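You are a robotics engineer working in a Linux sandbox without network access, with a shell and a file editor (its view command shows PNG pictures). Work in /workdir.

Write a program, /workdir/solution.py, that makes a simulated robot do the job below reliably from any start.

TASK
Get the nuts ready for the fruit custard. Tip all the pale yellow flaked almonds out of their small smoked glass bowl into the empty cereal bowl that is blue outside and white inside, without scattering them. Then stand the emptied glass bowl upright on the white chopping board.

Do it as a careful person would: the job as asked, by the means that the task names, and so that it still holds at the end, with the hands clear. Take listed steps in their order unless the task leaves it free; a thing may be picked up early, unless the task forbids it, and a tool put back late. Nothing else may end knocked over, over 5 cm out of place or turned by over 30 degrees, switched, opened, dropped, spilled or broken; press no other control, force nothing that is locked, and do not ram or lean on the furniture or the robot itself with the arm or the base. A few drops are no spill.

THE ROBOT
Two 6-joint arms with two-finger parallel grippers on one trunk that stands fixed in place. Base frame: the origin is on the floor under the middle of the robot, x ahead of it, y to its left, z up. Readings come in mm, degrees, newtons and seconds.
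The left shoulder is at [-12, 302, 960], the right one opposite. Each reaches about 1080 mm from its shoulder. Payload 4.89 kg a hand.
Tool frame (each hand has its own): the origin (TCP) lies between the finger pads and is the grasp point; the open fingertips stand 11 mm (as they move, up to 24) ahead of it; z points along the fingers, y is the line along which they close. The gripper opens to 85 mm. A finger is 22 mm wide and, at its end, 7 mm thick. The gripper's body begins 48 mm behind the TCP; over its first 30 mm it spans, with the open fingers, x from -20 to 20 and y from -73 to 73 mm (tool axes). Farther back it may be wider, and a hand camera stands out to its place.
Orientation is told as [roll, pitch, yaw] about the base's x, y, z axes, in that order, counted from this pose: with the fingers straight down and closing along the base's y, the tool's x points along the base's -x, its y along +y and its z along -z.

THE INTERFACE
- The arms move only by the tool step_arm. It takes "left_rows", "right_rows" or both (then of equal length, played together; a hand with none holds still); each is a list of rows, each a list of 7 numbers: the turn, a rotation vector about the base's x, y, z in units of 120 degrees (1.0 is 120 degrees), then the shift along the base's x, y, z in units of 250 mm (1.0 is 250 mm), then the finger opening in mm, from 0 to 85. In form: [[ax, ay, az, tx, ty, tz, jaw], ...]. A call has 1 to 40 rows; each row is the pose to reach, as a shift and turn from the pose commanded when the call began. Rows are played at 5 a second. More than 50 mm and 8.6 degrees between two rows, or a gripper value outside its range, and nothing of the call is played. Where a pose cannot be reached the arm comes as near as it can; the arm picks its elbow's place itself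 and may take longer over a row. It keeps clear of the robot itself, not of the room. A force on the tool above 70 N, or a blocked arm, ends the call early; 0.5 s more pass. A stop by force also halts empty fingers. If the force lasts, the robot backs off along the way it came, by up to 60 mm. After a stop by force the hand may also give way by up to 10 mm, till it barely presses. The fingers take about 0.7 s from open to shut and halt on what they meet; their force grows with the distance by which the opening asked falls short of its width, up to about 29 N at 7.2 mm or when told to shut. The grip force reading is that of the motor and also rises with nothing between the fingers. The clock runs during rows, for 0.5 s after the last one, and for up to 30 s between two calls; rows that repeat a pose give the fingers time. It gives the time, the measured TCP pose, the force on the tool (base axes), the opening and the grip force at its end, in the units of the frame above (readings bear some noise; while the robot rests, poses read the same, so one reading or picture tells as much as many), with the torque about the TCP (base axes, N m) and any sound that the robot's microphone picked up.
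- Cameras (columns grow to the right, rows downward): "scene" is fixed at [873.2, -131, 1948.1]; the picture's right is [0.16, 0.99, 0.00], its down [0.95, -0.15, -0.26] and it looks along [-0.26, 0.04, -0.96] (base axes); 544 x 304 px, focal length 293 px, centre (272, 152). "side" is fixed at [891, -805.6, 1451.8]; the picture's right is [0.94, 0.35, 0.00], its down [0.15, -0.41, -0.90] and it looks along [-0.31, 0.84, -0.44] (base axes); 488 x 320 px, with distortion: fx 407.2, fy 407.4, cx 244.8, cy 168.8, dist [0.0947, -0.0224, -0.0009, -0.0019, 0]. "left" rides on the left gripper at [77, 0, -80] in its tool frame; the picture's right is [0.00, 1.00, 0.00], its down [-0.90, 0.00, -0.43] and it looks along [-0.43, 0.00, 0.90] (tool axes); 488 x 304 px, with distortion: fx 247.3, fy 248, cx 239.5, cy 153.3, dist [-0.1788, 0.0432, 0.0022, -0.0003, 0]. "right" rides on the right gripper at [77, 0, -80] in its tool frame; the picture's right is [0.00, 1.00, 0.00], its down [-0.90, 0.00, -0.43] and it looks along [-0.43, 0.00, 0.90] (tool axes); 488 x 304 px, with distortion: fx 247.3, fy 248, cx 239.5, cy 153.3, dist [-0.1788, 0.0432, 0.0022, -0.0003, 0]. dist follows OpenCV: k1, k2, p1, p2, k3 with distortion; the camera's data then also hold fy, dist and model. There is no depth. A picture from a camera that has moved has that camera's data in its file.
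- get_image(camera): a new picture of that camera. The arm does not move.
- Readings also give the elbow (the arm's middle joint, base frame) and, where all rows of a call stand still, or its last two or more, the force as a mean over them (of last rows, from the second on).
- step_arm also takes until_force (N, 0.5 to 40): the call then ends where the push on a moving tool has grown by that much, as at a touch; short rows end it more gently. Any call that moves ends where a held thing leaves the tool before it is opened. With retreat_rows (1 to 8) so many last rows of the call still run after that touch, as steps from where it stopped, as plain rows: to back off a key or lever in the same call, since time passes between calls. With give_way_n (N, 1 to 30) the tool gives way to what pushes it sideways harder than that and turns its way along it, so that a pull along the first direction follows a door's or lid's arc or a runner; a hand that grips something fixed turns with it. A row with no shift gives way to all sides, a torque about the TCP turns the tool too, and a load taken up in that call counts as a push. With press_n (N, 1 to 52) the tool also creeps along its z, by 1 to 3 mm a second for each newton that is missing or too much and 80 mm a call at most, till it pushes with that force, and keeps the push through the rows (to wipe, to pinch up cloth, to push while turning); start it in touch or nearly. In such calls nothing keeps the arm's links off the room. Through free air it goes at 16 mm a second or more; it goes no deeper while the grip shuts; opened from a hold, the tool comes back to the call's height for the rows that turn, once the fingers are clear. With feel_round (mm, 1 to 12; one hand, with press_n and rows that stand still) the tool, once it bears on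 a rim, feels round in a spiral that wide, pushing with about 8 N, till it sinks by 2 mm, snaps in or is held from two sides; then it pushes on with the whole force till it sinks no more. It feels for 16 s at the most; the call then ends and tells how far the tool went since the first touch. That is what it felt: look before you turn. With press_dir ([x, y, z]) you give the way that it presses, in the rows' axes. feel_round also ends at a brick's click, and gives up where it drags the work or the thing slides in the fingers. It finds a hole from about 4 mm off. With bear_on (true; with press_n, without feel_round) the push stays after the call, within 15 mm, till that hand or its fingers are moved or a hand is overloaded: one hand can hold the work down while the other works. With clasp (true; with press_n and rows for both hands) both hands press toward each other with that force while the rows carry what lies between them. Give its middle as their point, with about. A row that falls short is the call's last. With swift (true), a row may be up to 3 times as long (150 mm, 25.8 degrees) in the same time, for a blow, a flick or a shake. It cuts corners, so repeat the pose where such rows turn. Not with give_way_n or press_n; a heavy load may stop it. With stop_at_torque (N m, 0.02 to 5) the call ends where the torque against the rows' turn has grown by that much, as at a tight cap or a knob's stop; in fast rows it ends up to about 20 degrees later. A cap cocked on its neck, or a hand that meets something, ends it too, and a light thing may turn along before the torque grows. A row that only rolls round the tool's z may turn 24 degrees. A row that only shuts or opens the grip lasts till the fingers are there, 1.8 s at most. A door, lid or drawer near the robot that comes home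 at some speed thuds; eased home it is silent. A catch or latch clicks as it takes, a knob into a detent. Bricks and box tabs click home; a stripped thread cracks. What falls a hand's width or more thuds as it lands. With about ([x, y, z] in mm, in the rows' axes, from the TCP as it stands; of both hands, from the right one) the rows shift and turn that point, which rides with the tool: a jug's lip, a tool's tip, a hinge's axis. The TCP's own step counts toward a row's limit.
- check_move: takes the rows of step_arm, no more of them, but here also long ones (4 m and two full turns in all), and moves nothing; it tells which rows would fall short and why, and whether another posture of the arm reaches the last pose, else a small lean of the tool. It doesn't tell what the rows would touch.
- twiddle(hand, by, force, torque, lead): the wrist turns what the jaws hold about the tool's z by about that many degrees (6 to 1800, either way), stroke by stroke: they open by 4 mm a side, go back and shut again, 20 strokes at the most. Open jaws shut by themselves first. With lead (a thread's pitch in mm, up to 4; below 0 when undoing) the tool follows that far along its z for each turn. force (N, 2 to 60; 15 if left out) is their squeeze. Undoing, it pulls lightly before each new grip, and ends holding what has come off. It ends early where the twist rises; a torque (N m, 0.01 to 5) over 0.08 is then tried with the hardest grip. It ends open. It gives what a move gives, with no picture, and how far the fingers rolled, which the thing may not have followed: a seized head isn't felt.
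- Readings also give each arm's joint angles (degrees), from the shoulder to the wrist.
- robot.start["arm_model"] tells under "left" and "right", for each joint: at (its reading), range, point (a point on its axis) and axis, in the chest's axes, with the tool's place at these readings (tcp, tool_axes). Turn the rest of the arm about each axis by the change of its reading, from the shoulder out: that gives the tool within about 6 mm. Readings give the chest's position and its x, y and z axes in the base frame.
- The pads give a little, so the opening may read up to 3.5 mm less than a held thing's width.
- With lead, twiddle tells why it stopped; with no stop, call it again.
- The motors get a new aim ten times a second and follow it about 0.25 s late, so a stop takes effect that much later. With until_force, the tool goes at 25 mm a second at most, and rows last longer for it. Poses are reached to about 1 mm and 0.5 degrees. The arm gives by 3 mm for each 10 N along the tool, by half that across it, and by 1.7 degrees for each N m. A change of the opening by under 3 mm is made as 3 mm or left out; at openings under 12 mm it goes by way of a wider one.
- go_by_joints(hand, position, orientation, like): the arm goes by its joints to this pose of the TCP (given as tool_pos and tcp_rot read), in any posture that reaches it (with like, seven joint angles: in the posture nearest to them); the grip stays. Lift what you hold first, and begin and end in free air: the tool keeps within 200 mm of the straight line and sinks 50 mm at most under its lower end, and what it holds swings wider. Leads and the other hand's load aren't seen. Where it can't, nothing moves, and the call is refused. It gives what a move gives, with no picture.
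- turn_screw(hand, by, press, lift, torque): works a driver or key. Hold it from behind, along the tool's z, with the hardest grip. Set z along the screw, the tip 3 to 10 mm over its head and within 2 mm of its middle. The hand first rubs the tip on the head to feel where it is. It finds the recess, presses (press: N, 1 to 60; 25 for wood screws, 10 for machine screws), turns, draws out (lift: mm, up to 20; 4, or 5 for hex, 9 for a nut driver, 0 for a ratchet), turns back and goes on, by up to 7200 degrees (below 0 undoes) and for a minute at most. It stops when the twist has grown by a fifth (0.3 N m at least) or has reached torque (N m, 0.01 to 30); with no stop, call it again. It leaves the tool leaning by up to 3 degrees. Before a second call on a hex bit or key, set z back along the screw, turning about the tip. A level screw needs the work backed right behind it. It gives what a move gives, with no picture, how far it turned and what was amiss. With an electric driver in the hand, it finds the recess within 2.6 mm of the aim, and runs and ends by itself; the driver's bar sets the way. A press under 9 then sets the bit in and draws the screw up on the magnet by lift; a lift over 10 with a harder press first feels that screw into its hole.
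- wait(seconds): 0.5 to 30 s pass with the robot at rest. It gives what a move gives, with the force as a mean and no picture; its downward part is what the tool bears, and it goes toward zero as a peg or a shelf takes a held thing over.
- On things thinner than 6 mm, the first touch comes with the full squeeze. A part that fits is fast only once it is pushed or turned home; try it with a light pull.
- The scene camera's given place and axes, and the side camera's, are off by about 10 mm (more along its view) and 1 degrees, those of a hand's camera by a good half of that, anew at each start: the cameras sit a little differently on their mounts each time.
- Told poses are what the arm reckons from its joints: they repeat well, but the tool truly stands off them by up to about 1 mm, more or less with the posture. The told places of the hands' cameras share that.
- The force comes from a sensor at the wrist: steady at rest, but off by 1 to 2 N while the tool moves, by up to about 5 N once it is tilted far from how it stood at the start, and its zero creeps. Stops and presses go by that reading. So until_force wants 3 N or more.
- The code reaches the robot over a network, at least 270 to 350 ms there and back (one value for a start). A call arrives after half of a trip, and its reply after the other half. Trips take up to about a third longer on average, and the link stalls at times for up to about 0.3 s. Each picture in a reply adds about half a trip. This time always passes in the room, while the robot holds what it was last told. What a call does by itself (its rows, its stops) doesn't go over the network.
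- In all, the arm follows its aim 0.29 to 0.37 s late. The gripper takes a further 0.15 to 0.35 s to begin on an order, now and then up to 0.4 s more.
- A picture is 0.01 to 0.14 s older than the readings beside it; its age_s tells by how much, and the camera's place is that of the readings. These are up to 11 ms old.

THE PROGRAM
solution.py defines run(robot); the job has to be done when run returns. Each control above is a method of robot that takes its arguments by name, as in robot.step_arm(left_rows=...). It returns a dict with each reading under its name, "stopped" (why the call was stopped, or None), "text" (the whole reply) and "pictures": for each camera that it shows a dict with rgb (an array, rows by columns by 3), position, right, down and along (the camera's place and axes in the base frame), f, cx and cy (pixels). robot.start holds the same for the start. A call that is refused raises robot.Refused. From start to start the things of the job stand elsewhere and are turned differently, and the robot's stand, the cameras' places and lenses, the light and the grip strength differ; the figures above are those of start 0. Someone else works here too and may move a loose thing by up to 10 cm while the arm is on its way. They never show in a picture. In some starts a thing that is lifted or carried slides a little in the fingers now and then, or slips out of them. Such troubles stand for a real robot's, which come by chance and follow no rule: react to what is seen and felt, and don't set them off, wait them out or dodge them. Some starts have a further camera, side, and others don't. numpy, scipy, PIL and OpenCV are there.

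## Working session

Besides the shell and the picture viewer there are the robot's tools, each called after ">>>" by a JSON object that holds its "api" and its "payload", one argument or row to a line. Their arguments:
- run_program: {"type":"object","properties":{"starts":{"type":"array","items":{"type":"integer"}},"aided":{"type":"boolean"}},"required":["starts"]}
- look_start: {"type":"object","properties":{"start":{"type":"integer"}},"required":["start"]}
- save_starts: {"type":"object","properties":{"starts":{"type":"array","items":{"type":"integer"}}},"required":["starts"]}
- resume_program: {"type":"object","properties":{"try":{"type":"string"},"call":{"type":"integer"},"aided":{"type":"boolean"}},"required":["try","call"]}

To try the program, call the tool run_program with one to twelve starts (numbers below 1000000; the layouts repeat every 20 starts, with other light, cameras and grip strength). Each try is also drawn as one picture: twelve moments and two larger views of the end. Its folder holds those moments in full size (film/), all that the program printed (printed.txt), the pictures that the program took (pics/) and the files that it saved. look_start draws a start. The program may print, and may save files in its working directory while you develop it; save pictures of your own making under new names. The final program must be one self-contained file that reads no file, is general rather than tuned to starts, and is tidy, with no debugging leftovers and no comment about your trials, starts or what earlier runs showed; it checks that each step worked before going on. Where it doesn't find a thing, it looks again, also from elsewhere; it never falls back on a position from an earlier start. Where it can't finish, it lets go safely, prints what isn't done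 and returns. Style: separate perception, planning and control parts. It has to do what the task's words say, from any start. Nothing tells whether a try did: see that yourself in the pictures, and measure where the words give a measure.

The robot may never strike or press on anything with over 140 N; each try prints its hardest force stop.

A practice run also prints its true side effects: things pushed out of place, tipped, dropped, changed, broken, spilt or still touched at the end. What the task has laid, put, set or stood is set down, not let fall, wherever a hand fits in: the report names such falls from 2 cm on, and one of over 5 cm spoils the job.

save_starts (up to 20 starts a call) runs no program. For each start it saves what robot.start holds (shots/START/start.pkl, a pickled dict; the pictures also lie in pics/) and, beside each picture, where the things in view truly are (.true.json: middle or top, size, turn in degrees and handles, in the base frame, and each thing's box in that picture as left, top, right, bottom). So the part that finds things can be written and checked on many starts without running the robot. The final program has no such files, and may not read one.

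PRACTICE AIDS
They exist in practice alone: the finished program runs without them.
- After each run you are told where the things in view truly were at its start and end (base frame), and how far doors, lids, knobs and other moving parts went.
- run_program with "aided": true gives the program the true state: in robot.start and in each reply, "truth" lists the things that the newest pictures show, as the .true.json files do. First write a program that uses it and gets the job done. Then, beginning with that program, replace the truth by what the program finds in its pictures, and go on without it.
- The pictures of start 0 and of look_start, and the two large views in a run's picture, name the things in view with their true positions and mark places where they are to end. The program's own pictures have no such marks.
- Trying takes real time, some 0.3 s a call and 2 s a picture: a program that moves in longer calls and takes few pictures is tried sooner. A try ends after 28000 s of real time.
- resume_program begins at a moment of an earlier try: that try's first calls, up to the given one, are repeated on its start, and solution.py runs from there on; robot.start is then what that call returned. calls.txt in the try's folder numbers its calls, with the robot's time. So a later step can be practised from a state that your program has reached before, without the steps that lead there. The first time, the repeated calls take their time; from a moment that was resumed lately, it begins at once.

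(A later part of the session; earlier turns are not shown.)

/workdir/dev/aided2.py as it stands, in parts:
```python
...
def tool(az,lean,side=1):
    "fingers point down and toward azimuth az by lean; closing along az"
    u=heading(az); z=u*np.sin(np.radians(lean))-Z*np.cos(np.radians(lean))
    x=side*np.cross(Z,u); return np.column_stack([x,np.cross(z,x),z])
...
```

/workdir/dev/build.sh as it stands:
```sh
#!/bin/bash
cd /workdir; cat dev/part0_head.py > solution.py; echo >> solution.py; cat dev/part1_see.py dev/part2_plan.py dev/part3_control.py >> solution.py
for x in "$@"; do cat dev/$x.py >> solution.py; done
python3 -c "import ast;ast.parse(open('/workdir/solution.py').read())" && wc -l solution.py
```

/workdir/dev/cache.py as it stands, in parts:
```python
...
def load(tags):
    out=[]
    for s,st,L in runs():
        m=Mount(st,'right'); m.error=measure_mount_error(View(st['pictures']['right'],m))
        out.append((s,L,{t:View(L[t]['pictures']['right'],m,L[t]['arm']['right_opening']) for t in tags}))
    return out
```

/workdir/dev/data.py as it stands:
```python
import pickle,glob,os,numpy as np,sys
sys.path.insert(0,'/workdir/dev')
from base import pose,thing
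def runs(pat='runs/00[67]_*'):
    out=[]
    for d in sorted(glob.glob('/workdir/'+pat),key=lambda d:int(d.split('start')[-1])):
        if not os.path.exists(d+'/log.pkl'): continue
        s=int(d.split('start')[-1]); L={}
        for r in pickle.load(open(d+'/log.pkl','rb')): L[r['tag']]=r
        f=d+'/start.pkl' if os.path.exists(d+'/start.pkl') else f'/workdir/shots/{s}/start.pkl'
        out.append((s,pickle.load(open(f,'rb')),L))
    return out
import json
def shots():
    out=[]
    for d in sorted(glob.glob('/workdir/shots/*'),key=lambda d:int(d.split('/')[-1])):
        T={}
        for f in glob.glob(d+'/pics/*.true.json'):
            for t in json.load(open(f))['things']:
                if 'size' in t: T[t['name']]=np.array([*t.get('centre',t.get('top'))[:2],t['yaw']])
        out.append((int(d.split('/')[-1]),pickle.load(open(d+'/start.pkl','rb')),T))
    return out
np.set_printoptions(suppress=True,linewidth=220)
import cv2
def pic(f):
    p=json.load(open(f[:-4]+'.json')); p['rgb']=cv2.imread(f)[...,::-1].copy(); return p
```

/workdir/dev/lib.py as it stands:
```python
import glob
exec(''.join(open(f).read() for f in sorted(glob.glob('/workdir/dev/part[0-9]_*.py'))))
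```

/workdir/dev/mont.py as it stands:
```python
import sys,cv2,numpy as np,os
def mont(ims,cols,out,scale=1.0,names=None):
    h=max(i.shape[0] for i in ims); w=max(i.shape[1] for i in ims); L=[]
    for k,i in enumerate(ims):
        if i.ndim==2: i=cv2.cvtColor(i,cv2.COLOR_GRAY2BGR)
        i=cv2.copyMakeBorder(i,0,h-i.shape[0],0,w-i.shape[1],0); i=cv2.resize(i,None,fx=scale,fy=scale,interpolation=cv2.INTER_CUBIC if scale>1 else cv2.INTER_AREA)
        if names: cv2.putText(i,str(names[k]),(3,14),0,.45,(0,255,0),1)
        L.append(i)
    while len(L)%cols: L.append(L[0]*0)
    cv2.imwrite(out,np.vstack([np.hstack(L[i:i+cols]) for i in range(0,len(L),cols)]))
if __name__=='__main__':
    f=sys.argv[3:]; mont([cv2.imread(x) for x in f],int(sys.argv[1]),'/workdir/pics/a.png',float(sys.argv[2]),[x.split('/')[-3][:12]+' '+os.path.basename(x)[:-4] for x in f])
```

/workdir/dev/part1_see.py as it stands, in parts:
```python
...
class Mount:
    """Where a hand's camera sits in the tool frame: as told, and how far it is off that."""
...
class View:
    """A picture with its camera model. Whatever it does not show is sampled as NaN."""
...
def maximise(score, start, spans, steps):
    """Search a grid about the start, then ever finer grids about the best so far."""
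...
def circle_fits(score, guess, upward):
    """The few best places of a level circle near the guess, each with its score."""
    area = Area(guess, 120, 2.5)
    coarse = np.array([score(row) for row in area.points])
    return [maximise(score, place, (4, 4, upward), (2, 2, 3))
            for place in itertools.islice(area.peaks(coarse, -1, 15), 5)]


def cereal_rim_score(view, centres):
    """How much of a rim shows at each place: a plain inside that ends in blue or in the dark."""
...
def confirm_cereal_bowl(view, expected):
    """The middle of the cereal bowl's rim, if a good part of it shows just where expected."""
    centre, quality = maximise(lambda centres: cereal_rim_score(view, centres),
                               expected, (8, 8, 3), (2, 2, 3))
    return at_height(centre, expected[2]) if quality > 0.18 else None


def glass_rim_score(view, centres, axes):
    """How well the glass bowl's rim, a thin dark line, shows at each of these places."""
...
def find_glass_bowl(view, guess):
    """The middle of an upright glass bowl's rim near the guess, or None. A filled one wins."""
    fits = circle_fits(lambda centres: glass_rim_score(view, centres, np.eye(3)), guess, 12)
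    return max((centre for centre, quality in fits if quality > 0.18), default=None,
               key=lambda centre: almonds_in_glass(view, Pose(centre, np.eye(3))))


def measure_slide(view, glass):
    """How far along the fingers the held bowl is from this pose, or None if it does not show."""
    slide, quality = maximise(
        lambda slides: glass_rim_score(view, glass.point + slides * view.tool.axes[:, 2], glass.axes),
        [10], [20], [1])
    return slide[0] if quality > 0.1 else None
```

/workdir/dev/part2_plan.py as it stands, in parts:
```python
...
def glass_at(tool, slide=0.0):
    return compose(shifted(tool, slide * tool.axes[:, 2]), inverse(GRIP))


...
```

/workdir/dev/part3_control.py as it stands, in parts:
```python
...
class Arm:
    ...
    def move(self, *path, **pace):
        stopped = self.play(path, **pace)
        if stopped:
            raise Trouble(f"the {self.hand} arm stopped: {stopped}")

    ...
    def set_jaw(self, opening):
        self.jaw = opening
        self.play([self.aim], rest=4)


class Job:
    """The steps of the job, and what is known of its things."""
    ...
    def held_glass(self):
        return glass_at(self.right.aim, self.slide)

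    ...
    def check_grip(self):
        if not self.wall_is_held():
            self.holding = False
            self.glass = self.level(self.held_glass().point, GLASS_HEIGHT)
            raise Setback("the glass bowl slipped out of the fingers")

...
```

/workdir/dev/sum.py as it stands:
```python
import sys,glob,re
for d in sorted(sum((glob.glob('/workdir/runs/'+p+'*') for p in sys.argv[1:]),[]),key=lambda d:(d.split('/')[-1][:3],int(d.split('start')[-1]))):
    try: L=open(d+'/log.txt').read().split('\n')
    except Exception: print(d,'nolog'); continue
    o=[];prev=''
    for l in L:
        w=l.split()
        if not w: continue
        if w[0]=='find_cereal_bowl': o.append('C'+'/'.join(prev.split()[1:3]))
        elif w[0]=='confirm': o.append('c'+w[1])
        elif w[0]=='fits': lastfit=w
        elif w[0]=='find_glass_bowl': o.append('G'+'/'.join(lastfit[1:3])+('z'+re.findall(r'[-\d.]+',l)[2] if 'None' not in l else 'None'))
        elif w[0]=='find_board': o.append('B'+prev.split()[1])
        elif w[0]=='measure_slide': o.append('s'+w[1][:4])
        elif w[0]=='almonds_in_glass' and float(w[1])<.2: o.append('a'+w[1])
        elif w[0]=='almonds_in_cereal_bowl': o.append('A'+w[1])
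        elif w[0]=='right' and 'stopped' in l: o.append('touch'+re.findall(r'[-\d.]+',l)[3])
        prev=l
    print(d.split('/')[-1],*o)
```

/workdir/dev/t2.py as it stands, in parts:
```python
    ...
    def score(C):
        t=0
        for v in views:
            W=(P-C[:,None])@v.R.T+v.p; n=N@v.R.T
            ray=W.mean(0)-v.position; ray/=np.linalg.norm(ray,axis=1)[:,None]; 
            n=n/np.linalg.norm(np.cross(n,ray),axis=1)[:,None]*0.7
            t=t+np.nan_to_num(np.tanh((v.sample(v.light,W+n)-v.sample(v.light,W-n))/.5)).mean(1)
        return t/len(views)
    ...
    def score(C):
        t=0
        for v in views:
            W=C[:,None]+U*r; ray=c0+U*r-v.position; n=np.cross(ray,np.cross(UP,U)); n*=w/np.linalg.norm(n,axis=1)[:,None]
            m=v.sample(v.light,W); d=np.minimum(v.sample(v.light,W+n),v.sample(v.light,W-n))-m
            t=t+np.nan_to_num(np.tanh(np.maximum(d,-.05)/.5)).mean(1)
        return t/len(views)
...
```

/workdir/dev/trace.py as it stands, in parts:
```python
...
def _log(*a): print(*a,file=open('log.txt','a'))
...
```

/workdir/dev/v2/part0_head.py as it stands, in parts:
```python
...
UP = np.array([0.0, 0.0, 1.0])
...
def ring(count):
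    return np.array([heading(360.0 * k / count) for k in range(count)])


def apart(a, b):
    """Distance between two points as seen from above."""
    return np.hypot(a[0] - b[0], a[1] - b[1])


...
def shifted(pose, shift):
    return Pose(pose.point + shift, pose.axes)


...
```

```bash
cd /workdir && python3 dev/sum.py 014; grep -h FAULT runs/014_*/log.txt
```

```text
014_start0 B0.86/0.43 C0.67/0.29 G0.21/0.05z950.6 G0.26/0.05z949.1 G0.19/0.06z950.2 G0.30/0.07z949.1 s-0.3 s-0.8 c0.10 C0.63/0.30 s-1.2 c0.45 s-1.2 a0.000 touch958.1 B0.79/0.43 s-2.2 B0.87/0.42 touch964.6 B0.78/0.38 a0.000 G0.46/0.05z960.8 B0.84/0.37 a0.000 C0.57/0.32 A1.000
014_start5 B0.88/0.50 C0.68/0.31 G0.56/0.10z952.1 G0.47/0.08z950.2 G0.54/0.10z952.1 G0.49/0.11z951. s-1.2 s-1.6 c0.10 C0.72/0.17 s-1.1 c0.48 s-1.0 a0.000 touch959.2 B0.66/0.46 s-0.6 B0.75/0.49 touch959.5 B0.80/0.48 a0.000 G0.72/0.08z964.1 B0.83/0.47 a0.000 C0.59/0.16 A0.958
014_start12 B0.71/0.40 C0.81/0.46 G0.32/0.08z951. G0.26/0.06z951. G0.30/0.07z951.8 G0.36/0.10z951. s2.37 s-0.2 c0.07 C0.63/0.25 s-0.1 c0.39 s3.00 a0.000 touch961.9 B0.61/0.36 s1.62 B0.71/0.40 touch963.7 B0.71/0.39 a0.000 G0.52/0.04z962.2 B0.71/0.45 a0.000 C0.71/0.47 A0.972
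014_start18 B0.85/0.41 C0.85/0.33 G0.39/0.09z951.4 G0.34/0.10z952.5 G0.38/0.10z950.6 G0.40/0.09z950.2 s0.25 s1.00 c0.12 C0.85/0.21 s0.37 c0.44 s0.50 a0.000 touch959.4 B0.79/0.45 s0.25 B0.86/0.43 touch959.7 B0.84/0.44 a0.001 G0.61/0.08z962.6 B0.83/0.40 a0.001 C0.75/0.56 A1.000
FAULT board [607.2  23.4 912. ]
FAULT cereal [ 640.1 -224.4  968. ]
FAULT glass [ 840.5 -111.1  950.6]
FAULT board [593.7 129.4 912. ]
FAULT cereal [ 509.  -345.5  968. ]
FAULT glass [823.5 -99.6 951. ]
FAULT board [534.5  -5.1 912. ]
FAULT cereal [ 574.1 -192.3  968. ]
FAULT glass [762.9 -98.6 951.4]
FAULT board [578.4 274.  912. ]
FAULT cereal [ 631.  -185.7  968. ]
FAULT glass [837.2 -78.6 952.1]
```

```bash
cd /workdir && ls runs/014_start0/pics/*_right.png | xargs -n1 basename | tr '\n' ' '; f=$(ls runs/014_start0/pics/*_right.png | sed -n '4,7p'); g=$(ls runs/014_start12/pics/*_right.png | sed -n '4,5p'); python3 dev/mont.py 3 1.1 $f $g
```

```text
000_right.png 006_right.png 008_right.png 011_right.png 013_right.png 017_right.png 019_right.png 024_right.png 028_right.png 032_right.png 035_right.png 038_right.png 043_right.png 054_right.png 058_right.png 059_right.png 
```

View /workdir/pics/a.png

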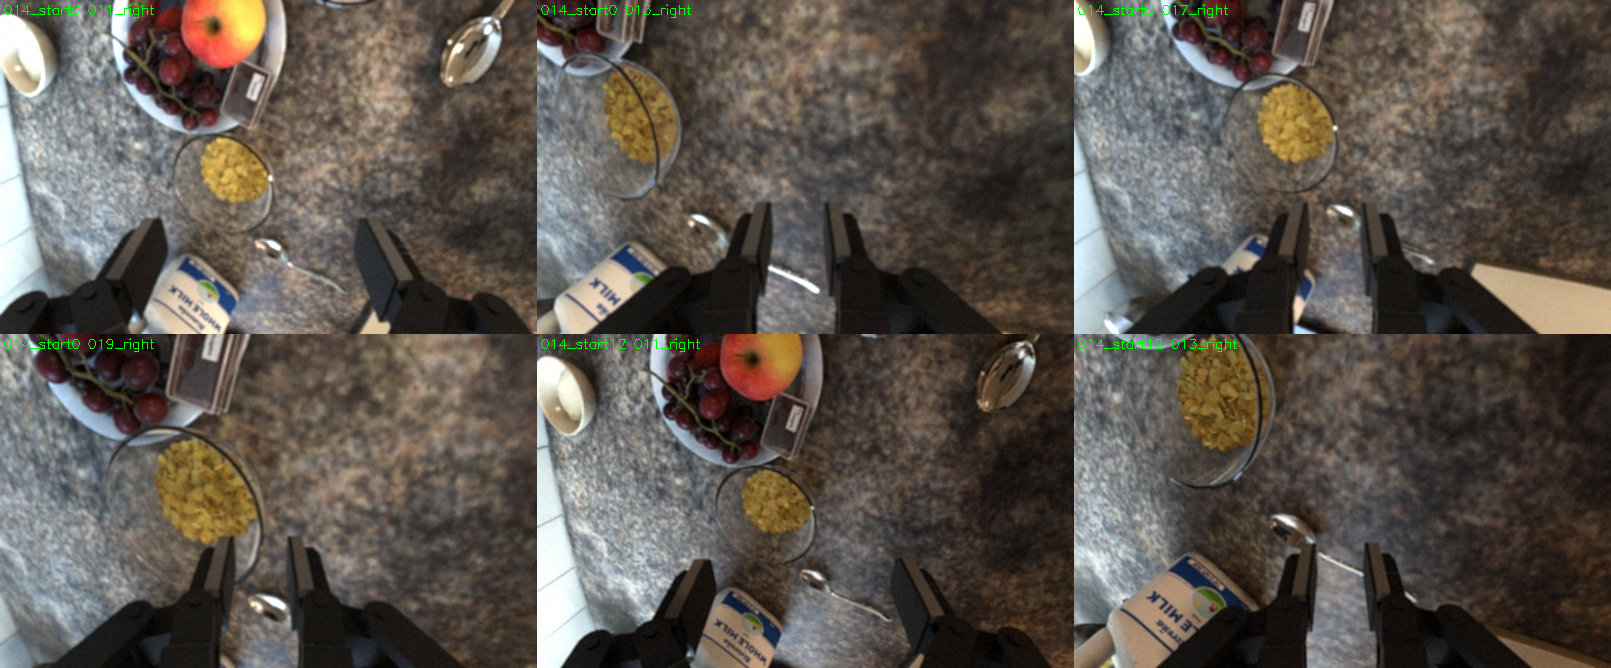

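```bash
cd /workdir && cat > dev/replay.py <<'E'
import sys,re,time; sys.path.insert(0,'/workdir/dev')
from data import *
exec(open('/workdir/dev/lib.py').read())
cv2.setNumThreads(1)
ST=pickle.load(open('/workdir/shots/0/start.pkl','rb'))
def nums(s): return np.array([float(x) for x in re.findall(r'-?\d+\.?\d*',s)])
def events(d):
    fs=iter(sorted(glob.glob(d+'/pics/*_right.png'))[1:]); m=Mount(ST,'right'); op=85; E=[]; errs=0
    for l in open(d+'/log.txt'):
        w=l.split()
        if not w: continue
        if w[0]=='measure_mount_error':
            errs+=1
            if errs==2: m.error=nums(l)[:3]
        elif w[0]=='right': op=float(l.split('open')[1].split()[0])
        elif w[0] in('find_cereal_bowl','find_heap','find_glass_bowl','measure_slide','almonds_in_cereal_bowl'):
            E.append([w[0],next(fs),m,op,None if 'None' in l else nums(l.split('cpu')[0])])
        elif w[0]=='confirm_cereal_bowl':
            E.append([w[0],E[-1][1],m,op,None if 'None' in l else nums(l.split('cpu')[0])])
    return E
def view(e,blur=0,noise=0,gain=1):
    p=pic(e[1]); x=p['rgb'].astype(np.float32)*gain
    if blur: x=cv2.GaussianBlur(x,(0,0),blur)
    if noise: x+=np.random.default_rng(1).normal(0,noise,x.shape)
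    p['rgb']=x.clip(0,255).astype(np.uint8); return View(p,e[2],e[3])
def dirs(*pats): return [d for p in pats for d in sorted(glob.glob('/workdir/runs/'+p+'*')) if '012_start51' not in d]
E
cat > dev/t21.py <<'E'
from replay import *
from multiprocessing import Pool
def one(d):
    R={}
    def add(k,x): R.setdefault(k,[]).append((x,d.split('/')[-1]))
    for blur in (0,1.0):
        for e in events(d):
            n,res=e[0],e[4]
            if res is None or n in('find_heap','almonds_in_cereal_bowl'): continue
            v=view(e,blur,2*bool(blur))
            if n=='find_glass_bowl':
                sc=lambda c:glass_rim_score(v,c,np.eye(3))
                F=circle_fits(sc,res+[3,-2,0],12); q=sorted([f[1] for f in F])
                t=max([f[1] for f in F if np.linalg.norm(f[0]-res)<5],default=0); f2=max([f[1] for f in F if np.linalg.norm(f[0]-res)>=5])
                add(f'glass true b{blur}',t); add(f'glass false b{blur}',f2); add(f'glass true/5th b{blur}',t/max(q[0],.01)); add(f'glass false/5th b{blur}',f2/max(q[0],.01)); add(f'glass true/false b{blur}',t/f2)
            if n=='measure_slide':
                g=glass_at(v.tool); s=np.arange(-10,31)[:,None]*1.0; q=glass_rim_score(v,g.point+s*v.tool.axes[:,2],g.axes)
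                add(f'slide true b{blur}',q.max()); add(f'slide false b{blur}',q[np.abs(s[:,0]-s[q.argmax(),0])>8].max()); add(f'slide err b{blur}',s[q.argmax(),0]-res[0])
            if n=='find_cereal_bowl':
                F=circle_fits(lambda c:cereal_rim_score(v,c),res+[3,-2,0],3); b=max(F,key=lambda f:f[1])
                add(f'cereal true b{blur}',b[1]); add(f'cereal err b{blur}',apart(b[0],res))
            if n=='confirm_cereal_bowl':
                m=lambda x:maximise(lambda c:cereal_rim_score(v,c),x,(8,8,3),(2,2,3))[1]
                add(f'confirm true b{blur}',m(res))
                if not blur:
                    for r in (25,40,60,90): add(f'confirm off{r}',max(m(res+r*w) for w in ring(8)))
    return R
if __name__=='__main__':
    with Pool(2) as P: Rs=P.map(one,dirs(*sys.argv[1:]))
    for k in sorted(Rs[0]):
        a=sorted(sum((R.get(k,[]) for R in Rs),[])); x=np.array([v for v,_ in a])
        print('%-24s n%3d'%(k,len(x)),np.percentile(x,[0,5,50,95,100]).round(2),a[0][1],a[-1][1])
E
cd dev && time python3 t21.py 011 012 013 014
```

```text
cereal err b0            n 54 [0.   0.   0.25 1.54 2.61] 011_start41 014_start0
cereal err b1.0          n 54 [0.   0.   0.77 1.77 1.95] 011_start41 011_start42
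cereal true b0           n 54 [0.5  0.58 0.71 0.87 0.88] 012_start59 013_start71
cereal true b1.0         n 54 [0.47 0.54 0.68 0.85 0.86] 012_start59 012_start55
confirm off25            n 25 [0.11 0.12 0.2  0.34 0.36] 012_start55 013_start51
confirm off40            n 25 [0.1  0.11 0.13 0.16 0.16] 012_start54 011_start47
confirm off60            n 25 [0.08 0.09 0.12 0.15 0.16] 011_start45 012_start52
confirm off90            n 25 [0.08 0.09 0.1  0.13 0.13] 014_start18 013_start71
confirm true b0          n 25 [0.35 0.36 0.43 0.47 0.48] 011_start50 014_start5
confirm true b1.0        n 25 [0.34 0.35 0.42 0.46 0.47] 011_start49 014_start5
glass false b0           n 83 [0.04 0.05 0.09 0.12 0.13] 011_start46 012_start59
glass false b1.0         n 83 [0.03 0.04 0.06 0.1  0.11] 011_start47 012_start63
glass false/5th b0       n 83 [1.03 1.14 1.58 2.42 4.39] 012_start57 014_start0
glass false/5th b1.0     n 83 [1.04 1.19 1.73 4.86 6.61] 011_start47 011_start46
glass true b0            n 83 [0.19 0.3  0.47 0.68 0.72] 014_start0 013_start71
glass true b1.0          n 83 [0.11 0.18 0.37 0.54 0.58] 014_start0 013_start71
glass true/5th b0        n 83 [ 4.63  4.97  9.18 16.54 17.32] 012_start57 012_start58
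glass true/5th b1.0      n 83 [ 4.05  5.26 12.36 21.81 25.91] 014_start0 011_start42
glass true/false b0      n 83 [ 2.29  3.12  5.2  11.41 15.03] 014_start0 011_start50
glass true/false b1.0    n 83 [ 1.91  2.95  4.49 12.9  15.99] 014_start0 011_start47
slide err b0             n 93 [-5.62 -3.12 -0.12  0.67  1.12] 011_start46 014_start12
slide err b1.0           n 93 [-5.62 -3.12 -0.12  0.8   1.5 ] 011_start46 011_start41
slide false b0           n 93 [0.   0.01 0.02 0.04 0.07] 014_start0 011_start49
slide false b1.0         n 93 [-0.    0.    0.02  0.03  0.08] 012_start52 011_start49
slide true b0            n 93 [0.09 0.14 0.25 0.34 0.4 ] 011_start46 012_start54
slide true b1.0          n 93 [0.09 0.13 0.24 0.32 0.39] 011_start46 012_start54
real	1m33.861s
user	2m57.878s
sys	0m4.565s
```

```bash
cd /workdir && python3 - <<'E'
def sub(f,a,b):
    s=open(f).read(); assert s.count(a)==1,(f,a,s.count(a)); open(f,'w').write(s.replace(a,b))
p1='dev/part1_see.py'
sub(p1,'''    """The middle of an upright glass bowl's rim near the guess, or None. A filled one wins."""
    fits = circle_fits(lambda centres: glass_rim_score(view, centres, np.eye(3)), guess, 12)
    return max((centre for centre, quality in fits if quality > 0.18), default=None,
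''','''    """The middle of an upright glass bowl's rim near the guess, or None. A filled one wins.

    Blur makes the rim faint, so it is judged against the chance fits of the same picture.
    """
    fits = circle_fits(lambda centres: glass_rim_score(view, centres, np.eye(3)), guess, 12)
    qualities = [quality for _, quality in fits]
    least = max(0.1, 3 * min(qualities), 0.6 * max(qualities))
    return max((centre for centre, quality in fits if quality > least), default=None,
''')
sub(p1,'if quality > 0.18 else None','if quality > 0.25 else None')
sub(p1,'return slide[0] if quality > 0.1 else None','return slide[0] if quality > 0.07 else None')
E
cat > dev/fault2.py <<'E'

# ---- dev: empty first searches, one long slide reported, leftovers reported
_lp=likely_places; _seen=set()
def likely_places(score,views,h):
    if score not in _seen:
        _seen.add(score); _log('FAULT no guess',score.__name__); return []
    return _lp(score,views,h)
_lah=Job.look_at_hold; _n=[0]
def look_at_hold(s):
    v=_lah(s); _n[0]+=1
    if _n[0]==1: s._true=s.slide; s.slide=15.0; _log('FAULT slide')
    return v
Job.look_at_hold=look_at_hold
_pour=Job.pour; _k=[0]; _aig=almonds_in_glass; _left=[0]
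def almonds_in_glass(v,g):
    r=_aig(v,g)
    if r<0.01 and _left[0]>0: _left[0]-=1; _log('FAULT leftover'); return 0.02
    return r
def pour(s):
    _k[0]+=1
    if _k[0]==2: _left[0]=5
    _pour(s)
Job.pour=pour
E
cat > dev/fault3.py <<'E'

# ---- dev: the wall is lost just after the first lift-off; the first confirmations fail
_carry=Job.carry; _c=[0]
def carry(s,path,rest=1):
    _c[0]+=1
    if _c[0]==1:
        a=s.right; a.move(shifted(a.aim,UP*6)); a.set_jaw(16); a.move(shifted(a.aim,-45*a.aim.axes[:,2])); a.set_jaw(0); _log('FAULT lost'); s.check_grip()
    _carry(s,path,rest)
Job.carry=carry
def confirm_cereal_bowl(v,e): _log('FAULT confirm'); return None
_lfb=Job.look_for_board
def look_for_board(s,g):
    r=_lfb(s,g)
    if s.holding and s.held_glass().point[2]<s.worktop+90: _log('FAULT board'); return None
    return r
Job.look_for_board=look_for_board
E
dev/build.sh trace fault2
```

```text
1006 solution.py
```

>>> {"api": "run_program", "payload": {
  "starts": [0,11,14]
}}

```text
start 0: the program ran to its end; ended at 226 s after 98 calls; force stops 0; side effects: none; picture: runs/015_start0/film.png
truly, at the start (base frame, mm): smoked glass bowl middle [939.0, -108.0, 926.0], turned -90.0 degrees; cereal bowl middle [573.0, -250.0, 934.0], turned 153.0 degrees; chopping board top [587.0, 99.0, 912.0], turned -79.0 degrees; chopping board middle [587.0, 99.0, 906.0], turned -79.0 degrees
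truly, at the end (base frame, mm): smoked glass bowl middle [594.0, 95.0, 938.0], turned -117.0 degrees; cereal bowl middle [573.0, -250.0, 934.0], turned 153.0 degrees; chopping board top [587.0, 99.0, 912.0], turned -79.0 degrees; spoon middle [782.0, -365.0, 909.0], turned 85.0 degrees; fluted glass bowl middle [909.0, -343.0, 928.0], turned -90.0 degrees
truly, parts that move: top counter drawer slides from 0 (shut) to 475 (open) mm: 0 at the start, 0 to 0 on the way, 0 at the end; kitchen scale tare button slides from 0 (shut) to 2 (open) mm: -0 at the start, -0 to -0 on the way, -0 at the end
Trying again: the glass bowl has slid too far in the fingers.
Done: the almonds are in the cereal bowl and the glass bowl stands on the board.

start 11: the program ran to its end; ended at 215 s after 98 calls; force stops 0; side effects: almond bowl tipped; almond bowl on the floor; almond bowl was dropped, not set down; picture: runs/015_start11/film.png
truly, at the start (base frame, mm): smoked glass bowl middle [839.0, -159.0, 926.0], turned -90.0 degrees; cereal bowl middle [505.0, -244.0, 934.0], turned 159.0 degrees; chopping board top [472.0, 232.0, 912.0], turned 93.0 degrees; spoon middle [682.0, -415.0, 909.0], turned 85.0 degrees; chopping board middle [472.0, 232.0, 906.0], turned 93.0 degrees
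truly, at the end (base frame, mm): smoked glass bowl middle [433.0, 234.0, 26.0], turned -100.0 degrees; cereal bowl middle [505.0, -244.0, 934.0], turned 159.0 degrees; chopping board top [472.0, 232.0, 912.0], turned 93.0 degrees; chopping board middle [472.0, 232.0, 906.0], turned 93.0 degrees; kitchen scale tare button middle [708.0, 189.0, 919.0], slid to -0.0 (shut 0.0, open 2.0); teaspoon middle [718.0, -65.0, 907.0], turned -10.0 degrees; lid middle [838.0, 68.0, 1139.0], turned -24.0 degrees; milk bottle middle [838.0, 68.0, 1021.0], turned -24.0 degrees; kitchen scale middle [790.0, 250.0, 909.0], turned -86.0 degrees
truly, parts that move: top counter drawer slides from 0 (shut) to 475 (open) mm: 0 at the start, 0 to 0 on the way, 0 at the end; kitchen scale tare button slides from 0 (shut) to 2 (open) mm: -0 at the start, -0 to -0 on the way, -0 at the end
Trying again: the glass bowl has slid too far in the fingers.
Trying again: the glass bowl slipped out of the fingers.
Trying again: the glass bowl slipped out of the fingers.
Stopped: the glass bowl was not found.
Not done: the glass bowl is not emptied; the almonds were not seen in the cereal bowl; the glass bowl does not stand on the board.

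start 14: the program ran to its end; ended at 222 s after 97 calls; force stops 0; side effects: none; picture: runs/015_start14/film.png
truly, at the start (base frame, mm): smoked glass bowl middle [889.0, -109.0, 926.0], turned -90.0 degrees; cereal bowl middle [611.0, -360.0, 934.0], turned 1.0 degrees; chopping board top [553.0, 139.0, 912.0], turned -97.0 degrees; chopping board middle [553.0, 139.0, 906.0], turned -97.0 degrees
truly, at the end (base frame, mm): smoked glass bowl middle [550.0, 147.0, 938.0], turned -108.0 degrees; cereal bowl middle [611.0, -360.0, 934.0], turned 1.0 degrees; chopping board top [553.0, 139.0, 912.0], turned -97.0 degrees; spoon middle [732.0, -365.0, 909.0], turned 85.0 degrees; fluted glass bowl middle [859.0, -344.0, 928.0], turned -90.0 degrees; whisk middle [775.0, -630.0, 927.0], turned 86.0 degrees; fluted glass bowl middle [900.0, -475.0, 928.0], turned -83.0 degrees
truly, parts that move: top counter drawer slides from 0 (shut) to 475 (open) mm: 0 at the start, 0 to 0 on the way, 0 at the end; kitchen scale tare button slides from 0 (shut) to 2 (open) mm: -0 at the start, -0 to -0 on the way, -0 at the end
Trying again: the glass bowl has slid too far in the fingers.
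Done: the almonds are in the cereal bowl and the glass bowl stands on the board.
```

```bash
cd /workdir && python3 dev/sum.py 015; grep -c FAULT runs/015_*/log.txt; dev/build.sh trace fault3
```

```text
015_start0 B0.87/0.41 C0.72/0.29 G0.20/0.06z950.6 G0.29/0.09z949.5 s-0.3 s-0.8 c0.43 touch946.3 G0.20/0.06z950.6 G0.32/0.08z949.1 s-0.3 s0.37 c0.43 s0.50 a0.000 s0.37 a0.000 s0.25 a0.000 touch962.6 B0.78/0.37 a0.000 G0.46/0.05z961.1 B0.81/0.38 a0.000 a0.000 G0.34/0.02z960.8 a0.000 G0.42/0.09z960. s-0.1 s0.37 c0.55 s4.12 a0.000 touch980.5 touch980.8 B0.78/0.38 a0.000 G0.43/0.05z961.1 B0.81/0.39 a0.000 C0.60/0.38 A1.000
015_start11 B0.80/0.41 C0.79/0.20 G0.44/0.07z951.4 G0.44/0.11z949.1 s-0.1 s0.00 c0.47 touch949.8 G0.40/0.08z951.8 G0.44/0.10z950.2 s-0.2 s15.8 c0.42 G0.39/0.08z951. G0.43/0.10z950.6 s2.00 s15.8 c0.42 s16.7 a0.000 s21.7 a0.000 s18.6 a0.000 touch1018.3 G0.03/0.03None G0.03/0.02None G0.01/0.01None G0.03/0.02None G0.02/0.01None
015_start14 B0.87/0.41 C0.81/0.29 G0.48/0.08z952.9 G0.46/0.11z951.8 s-3.2 s0.12 c0.42 touch948.6 G0.42/0.08z951.8 G0.44/0.09z952.5 s-3.3 s1.00 c0.39 s0.25 a0.000 s0.25 a0.000 s0.12 a0.000 touch961.4 B0.70/0.43 a0.000 G0.63/0.04z964.1 B0.83/0.38 a0.000 a0.000 G0.52/0.04z963.8 a0.000 G0.52/0.06z964.5 s-1.2 s1.50 c0.51 s0.62 a0.000 touch961.4 B0.70/0.43 a0.000 G0.63/0.04z964.5 B0.83/0.39 a0.000 C0.60/0.40 A0.986
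runs/015_start0/log.txt:9
runs/015_start11/log.txt:7
runs/015_start14/log.txt:9
999 solution.py
```

>>> {"api": "run_program", "payload": {
  "starts": [2,13]
}}

```text
start 2: the program ran to its end; ended at 149 s after 68 calls; force stops 0; side effects: almond bowl was dropped, not set down; picture: runs/016_start2/film.png
truly, at the start (base frame, mm): smoked glass bowl middle [839.0, -109.0, 926.0], turned -90.0 degrees; cereal bowl middle [457.0, -213.0, 934.0], turned 160.0 degrees; chopping board top [499.0, 96.0, 912.0], turned 78.0 degrees; chopping board middle [499.0, 96.0, 906.0], turned 78.0 degrees; lid middle [838.0, 118.0, 1139.0], turned -24.0 degrees; kitchen scale tare button middle [708.0, 239.0, 919.0], slid to -0.0 (shut 0.0, open 2.0); milk bottle middle [838.0, 118.0, 1021.0], turned -24.0 degrees; teaspoon middle [718.0, -15.0, 907.0], turned -10.0 degrees
truly, at the end (base frame, mm): smoked glass bowl middle [484.0, -199.0, 934.0], turned -158.0 degrees; cereal bowl middle [485.0, -202.0, 934.0], turned 158.0 degrees; chopping board top [499.0, 96.0, 912.0], turned 78.0 degrees; spoon middle [682.0, -365.0, 909.0], turned 85.0 degrees; fluted glass bowl middle [809.0, -344.0, 928.0], turned -90.0 degrees
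truly, parts that move: kitchen scale tare button slides from 0 (shut) to 2 (open) mm: -0 at the start, -0 to -0 on the way, -0 at the end; top counter drawer slides from 0 (shut) to 475 (open) mm: 0 at the start, 0 to 0 on the way, 0 at the end; second counter drawer slides from 0 (shut) to 475 (open) mm: 0 at the start, 0 to 0 on the way, 0 at the end
Trying again: the glass bowl slipped out of the fingers.
Trying again: the glass bowl slipped out of the fingers.
Trying again: the fingers met something on the way down.
Trying again: the fingers met something on the way down.
Trying again: the fingers met something on the way down.
Not done: the glass bowl is not emptied; the glass bowl does not stand on the board.

start 13: the program ran to its end; ended at 140 s after 55 calls; force stops 0; side effects: none; picture: runs/016_start13/film.png
truly, at the start (base frame, mm): smoked glass bowl middle [939.0, -158.0, 926.0], turned -90.0 degrees; cereal bowl middle [633.0, -227.0, 934.0], turned 75.0 degrees; chopping board top [603.0, 159.0, 912.0], turned 77.0 degrees; chopping board middle [603.0, 159.0, 906.0], turned 77.0 degrees
truly, at the end (base frame, mm): smoked glass bowl middle [607.0, 159.0, 938.0], turned -94.0 degrees; cereal bowl middle [633.0, -227.0, 934.0], turned 75.0 degrees; chopping board top [603.0, 159.0, 912.0], turned 77.0 degrees; spoon middle [782.0, -415.0, 909.0], turned 85.0 degrees; fluted glass bowl middle [909.0, -393.0, 928.0], turned -90.0 degrees; saffron box lid middle [947.0, -249.0, 930.0], turned -92.0 degrees; saffron box middle [946.0, -248.0, 925.0], turned -92.0 degrees; apple middle [980.0, -302.0, 944.0], turned -90.0 degrees; teaspoon middle [818.0, -65.0, 907.0], turned -10.0 degrees; grape middle [1009.0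, -252.0, 958.0], turned -90.0 degrees; grape middle [985.0, -234.0, 933.0], turned -90.0 degrees
truly, parts that move: top counter drawer slides from 0 (shut) to 475 (open) mm: 0 at the start, 0 to 0 on the way, 0 at the end; kitchen scale tare button slides from 0 (shut) to 2 (open) mm: -0 at the start, -0 to -0 on the way, -0 at the end
Trying again: the glass bowl slipped out of the fingers.
Done: the almonds are in the cereal bowl and the glass bowl stands on the board.
```

```bash
cd /workdir && python3 dev/sum.py 016; grep FAULT runs/016_*/log.txt
```

```text
016_start2 B0.75/0.37 C0.80/0.69 G0.41/0.06z951.4 G0.40/0.12z949.9 s-3.6 G0.39/0.07z950.6 G0.43/0.11z949.9 s-3.3 s9.75 C0.72/0.19 touch1077.0 G0.37/0.03z958.9 G0.40/0.06z958.5 touch994.2 G0.41/0.04z958.5 G0.40/0.06z958.1 touch994.4 G0.41/0.05z958.1 G0.41/0.06z958.5 touch994.4 C0.58/0.18 A0.847
016_start13 B0.90/0.47 C0.73/0.43 G0.40/0.09z951. G0.39/0.09z949.9 s1.50 G0.39/0.08z951. G0.38/0.09z950.2 s1.62 s0.00 C0.67/0.16 s9.00 s11.8 a0.000 touch974.8 B0.71/0.41 s17.2 B0.78/0.42 touch980.6 B0.73/0.42 a0.000 G0.54/0.04z962.2 B0.83/0.41 a0.000 C0.57/0.38 A1.000
runs/016_start13/log.txt:FAULT lost
runs/016_start13/log.txt:FAULT confirm
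runs/016_start13/log.txt:FAULT confirm
runs/016_start13/log.txt:FAULT board
runs/016_start13/log.txt:FAULT board
runs/016_start2/log.txt:FAULT lost
runs/016_start2/log.txt:FAULT confirm
```

```bash
cd /workdir && for d in runs/015_start11 runs/016_start2; do echo == $d; grep -E "^right|measure_slide|FAULT" $d/log.txt | sed -E 's/ q \[[^]]*\]//; s/cpu.*//' | cut -c1-190 | awk '/measure_slide/&&!f{f=1} f' | head -42; done
```

```text
== runs/015_start11
    measure_slide -0.125 
right t 92.3 [455.7, -161.9, 1071.4] open 4.8 F [-0.4, 0.2, -1.5] 
    measure_slide 0.000 
FAULT slide
right t 94.9 [451.2, -153.6, 1055.7] open 4.8 F [-0.3, 0.2, -1.2] 
right t 98.6 [774.3, -174.2, 990.5] open 4.8 F [-0.7, -0.1, -0.8] 
right t 101.7 [774.9, -174.1, 949.8] open 4.4 F [-0.5, 0.3, -0.4] stopped in row 11 (right hand): the force on the tool changed by as much as was asked; the commanded pose now lies on the ro
right t 103.9 [774.8, -174.2, 949.9] open 30.0 F [-0.7, -0.2, 0.4] 
right t 106.8 [762.2, -177.5, 1081.5] open 30.0 F [-0.2, 0.1, 0.5] 
right t 108.6 [749.2, -180.1, 1124.5] open 30.0 F [-0.2, -0.2, 0.1] 
right t 111.5 [680.8, -330.5, 1218.2] open 30.0 F [-0.1, -0.2, 0.4] 
right t 114.8 [765.3, -234.2, 1083.4] open 30.0 F [-0.3, -0.1, 0.5] 
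right t 117.8 [761.8, -176.8, 991.6] open 24.0 F [-0.8, -0.2, 0.7] 
right t 120.1 [763.9, -177.0, 982.6] open 24.0 F [-0.3, -0.1, 0.8] 
right t 122.9 [775.0, -173.4, 947.1] open 24.0 F [-0.6, -0.4, 0.7] 
right t 125.4 [775.0, -173.5, 947.3] open 4.4 F [-1.0, -0.2, 1.2] 
    measure_slide -0.250 
right t 130.9 [455.7, -162.1, 1071.1] open 3.6 F [-0.4, -0.4, -1.6] 
    measure_slide 15.875 
right t 133.6 [450.7, -153.7, 1056.9] open 3.6 F [-0.2, 0.1, -1.4] 
right t 137.0 [760.6, -177.7, 993.5] open 0.0 F [-0.5, 0.2, 1.1] 
right t 139.4 [760.7, -177.5, 992.4] open 24.0 F [-0.6, 0.2, 0.5] 
right t 141.9 [748.0, -180.6, 1081.4] open 24.0 F [-0.7, 0.2, 0.4] 
right t 145.0 [667.2, -334.0, 1218.2] open 24.0 F [-0.2, 0.3, 0.8] 
right t 148.5 [750.4, -237.5, 1082.8] open 24.0 F [-0.7, 0.0, 0.6] 
right t 151.4 [753.2, -178.5, 990.9] open 24.0 F [-0.4, -0.3, 0.9] 
right t 153.6 [753.9, -178.7, 983.0] open 24.0 F [-0.7, 0.1, 0.5] 
right t 156.4 [764.6, -175.8, 947.0] open 24.0 F [-0.4, 0.4, 0.7] 
right t 159.1 [764.7, -175.8, 947.3] open 4.0 F [-0.1, 0.8, 1.5] 
    measure_slide 2.000 
right t 164.5 [455.9, -162.0, 1070.4] open 3.6 F [-0.4, -0.2, -1.4] 
    measure_slide 15.875 
right t 174.3 [526.3, -282.2, 1064.6] open 3.6 F [-1.3, -1.7, -0.4] 
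    measure_slide 16.750 
FAULT leftover
right t 179.0 [526.9, -283.1, 1064.5] open 3.6 F [-1.2, -1.8, -0.7] 
    measure_slide 21.750 
FAULT leftover
right t 183.6 [529.3, -286.7, 1062.9] open 4.0 F [-1.3, -1.9, -0.2] 
    measure_slide 18.625 
FAULT leftover
right t 188.4 [528.1, -284.2, 1063.9] open 4.0 F [-1.5, -1.9, -0.5] 
== runs/016_start2
    measure_slide -3.625 
right t 47.3 [787.9, -122.9, 952.3] open 4.4 F [0.2, 0.4, -1.6] 
right t 49.5 [788.0, -122.9, 952.8] open 16.0 F [0.4, 0.4, -0.6] 
right t 51.1 [775.4, -127.4, 995.9] open 16.0 F [0.4, 0.2, -0.5] 
right t 53.3 [775.4, -127.4, 995.8] open 0.0 F [0.3, -0.2, -0.4] 
FAULT lost
right t 55.5 [775.4, -127.4, 995.8] open 24.0 F [0.2, -0.2, -0.5] 
right t 57.9 [762.8, -131.2, 1081.5] open 24.0 F [0.4, 0.1, -0.3] 
right t 60.9 [685.8, -289.7, 1218.4] open 24.0 F [0.5, 0.3, -0.2] 
right t 64.4 [776.4, -188.5, 1083.3] open 24.0 F [0.5, 0.3, 0.4] 
right t 67.2 [771.7, -127.0, 990.4] open 24.0 F [0.5, -0.1, -0.2] 
right t 69.4 [775.4, -125.7, 982.1] open 24.0 F [0.0, 0.0, 0.0] 
right t 72.2 [785.2, -122.4, 946.5] open 24.0 F [0.5, 0.1, 0.5] 
right t 74.6 [785.2, -122.4, 946.8] open 4.8 F [0.4, 0.3, 0.9] 
    measure_slide -3.375 
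right t 80.5 [396.7, -138.4, 1071.2] open 4.1 F [-0.5, 0.0, -1.5] 
    measure_slide 9.750 
FAULT confirm
right t 83.2 [393.8, -135.4, 1054.4] open 3.6 F [-0.2, -0.5, -1.6] 
right t 87.8 [487.7, -291.6, 1228.0] open 3.6 F [0.6, 0.0, -1.3] 
right t 93.7 [397.0, -137.6, 1077.0] open 0.0 F [-0.7, 0.2, 0.0] stopped in row 21 (right hand): the held thing left the tool; the commanded pose is now the measured one
right t 96.1 [396.9, -137.6, 1076.9] open 24.0 F [-0.7, 0.2, 0.2] 
right t 97.9 [397.5, -138.9, 1122.2] open 24.0 F [0.0, 0.5, 0.0] 
right t 102.3 [326.9, -378.6, 1217.9] open 24.0 F [0.3, 1.0, -0.4] 
right t 105.9 [423.2, -299.4, 1083.2] open 24.0 F [0.6, 0.5, 0.3] 
right t 108.7 [394.1, -235.1, 998.5] open 24.0 F [0.5, 0.4, 0.4] 
right t 111.0 [396.5, -233.9, 994.9] open 24.5 F [-2.7, -0.9, 8.9] 
right t 112.2 [396.7, -234.2, 994.2] open 24.0 F [0.6, 0.1, -0.2] stopped in row 2 (right hand): the force on the tool changed by as much as was asked; the commanded pose now lies on the row
right t 114.6 [383.7, -239.2, 1081.6] open 24.0 F [0.7, -0.1, -0.2] 
right t 117.7 [335.6, -400.2, 1218.7] open 24.0 F [0.7, 0.5, -0.4] 
right t 121.1 [426.6, -293.0, 1083.2] open 24.0 F [1.0, 0.3, -0.2] 
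right t 123.9 [402.6, -231.2, 998.6] open 24.0 F [0.8, -0.1, 0.3] 
right t 126.2 [405.2, -230.4, 994.9] open 24.5 F [-2.8, -1.8, 10.2] 
right t 127.6 [405.4, -230.4, 994.4] open 24.0 F [1.2, 0.2, -0.4] stopped in row 2 (right hand): the force on the tool changed by as much as was asked; the commanded pose now lies on the row
right t 130.1 [391.8, -236.1, 1081.3] open 24.0 F [0.6, 0.0, 0.0] 
right t 133.1 [344.8, -396.7, 1218.6] open 24.0 F [0.9, 0.2, -0.2] 
right t 136.4 [436.3, -289.8, 1083.1] open 24.0 F [0.4, 0.4, 0.2] 
right t 139.4 [410.3, -228.1, 997.8] open 24.0 F [0.6, 0.0, 0.6] 
right t 141.7 [412.6, -227.0, 994.8] open 24.5 F [-3.1, -1.5, 10.1] 
right t 142.9 [412.6, -227.2, 994.4] open 24.0 F [0.7, 0.1, -0.3] stopped in row 2 (right hand): the force on the tool changed by as much as was asked; the commanded pose now lies on the row
right t 145.3 [399.8, -232.5, 1081.3] open 24.0 F [0.9, 0.6, -0.1] 
right t 147.9 [487.2, -292.2, 1227.5] open 24.0 F [0.3, 0.8, -0.1] 
```

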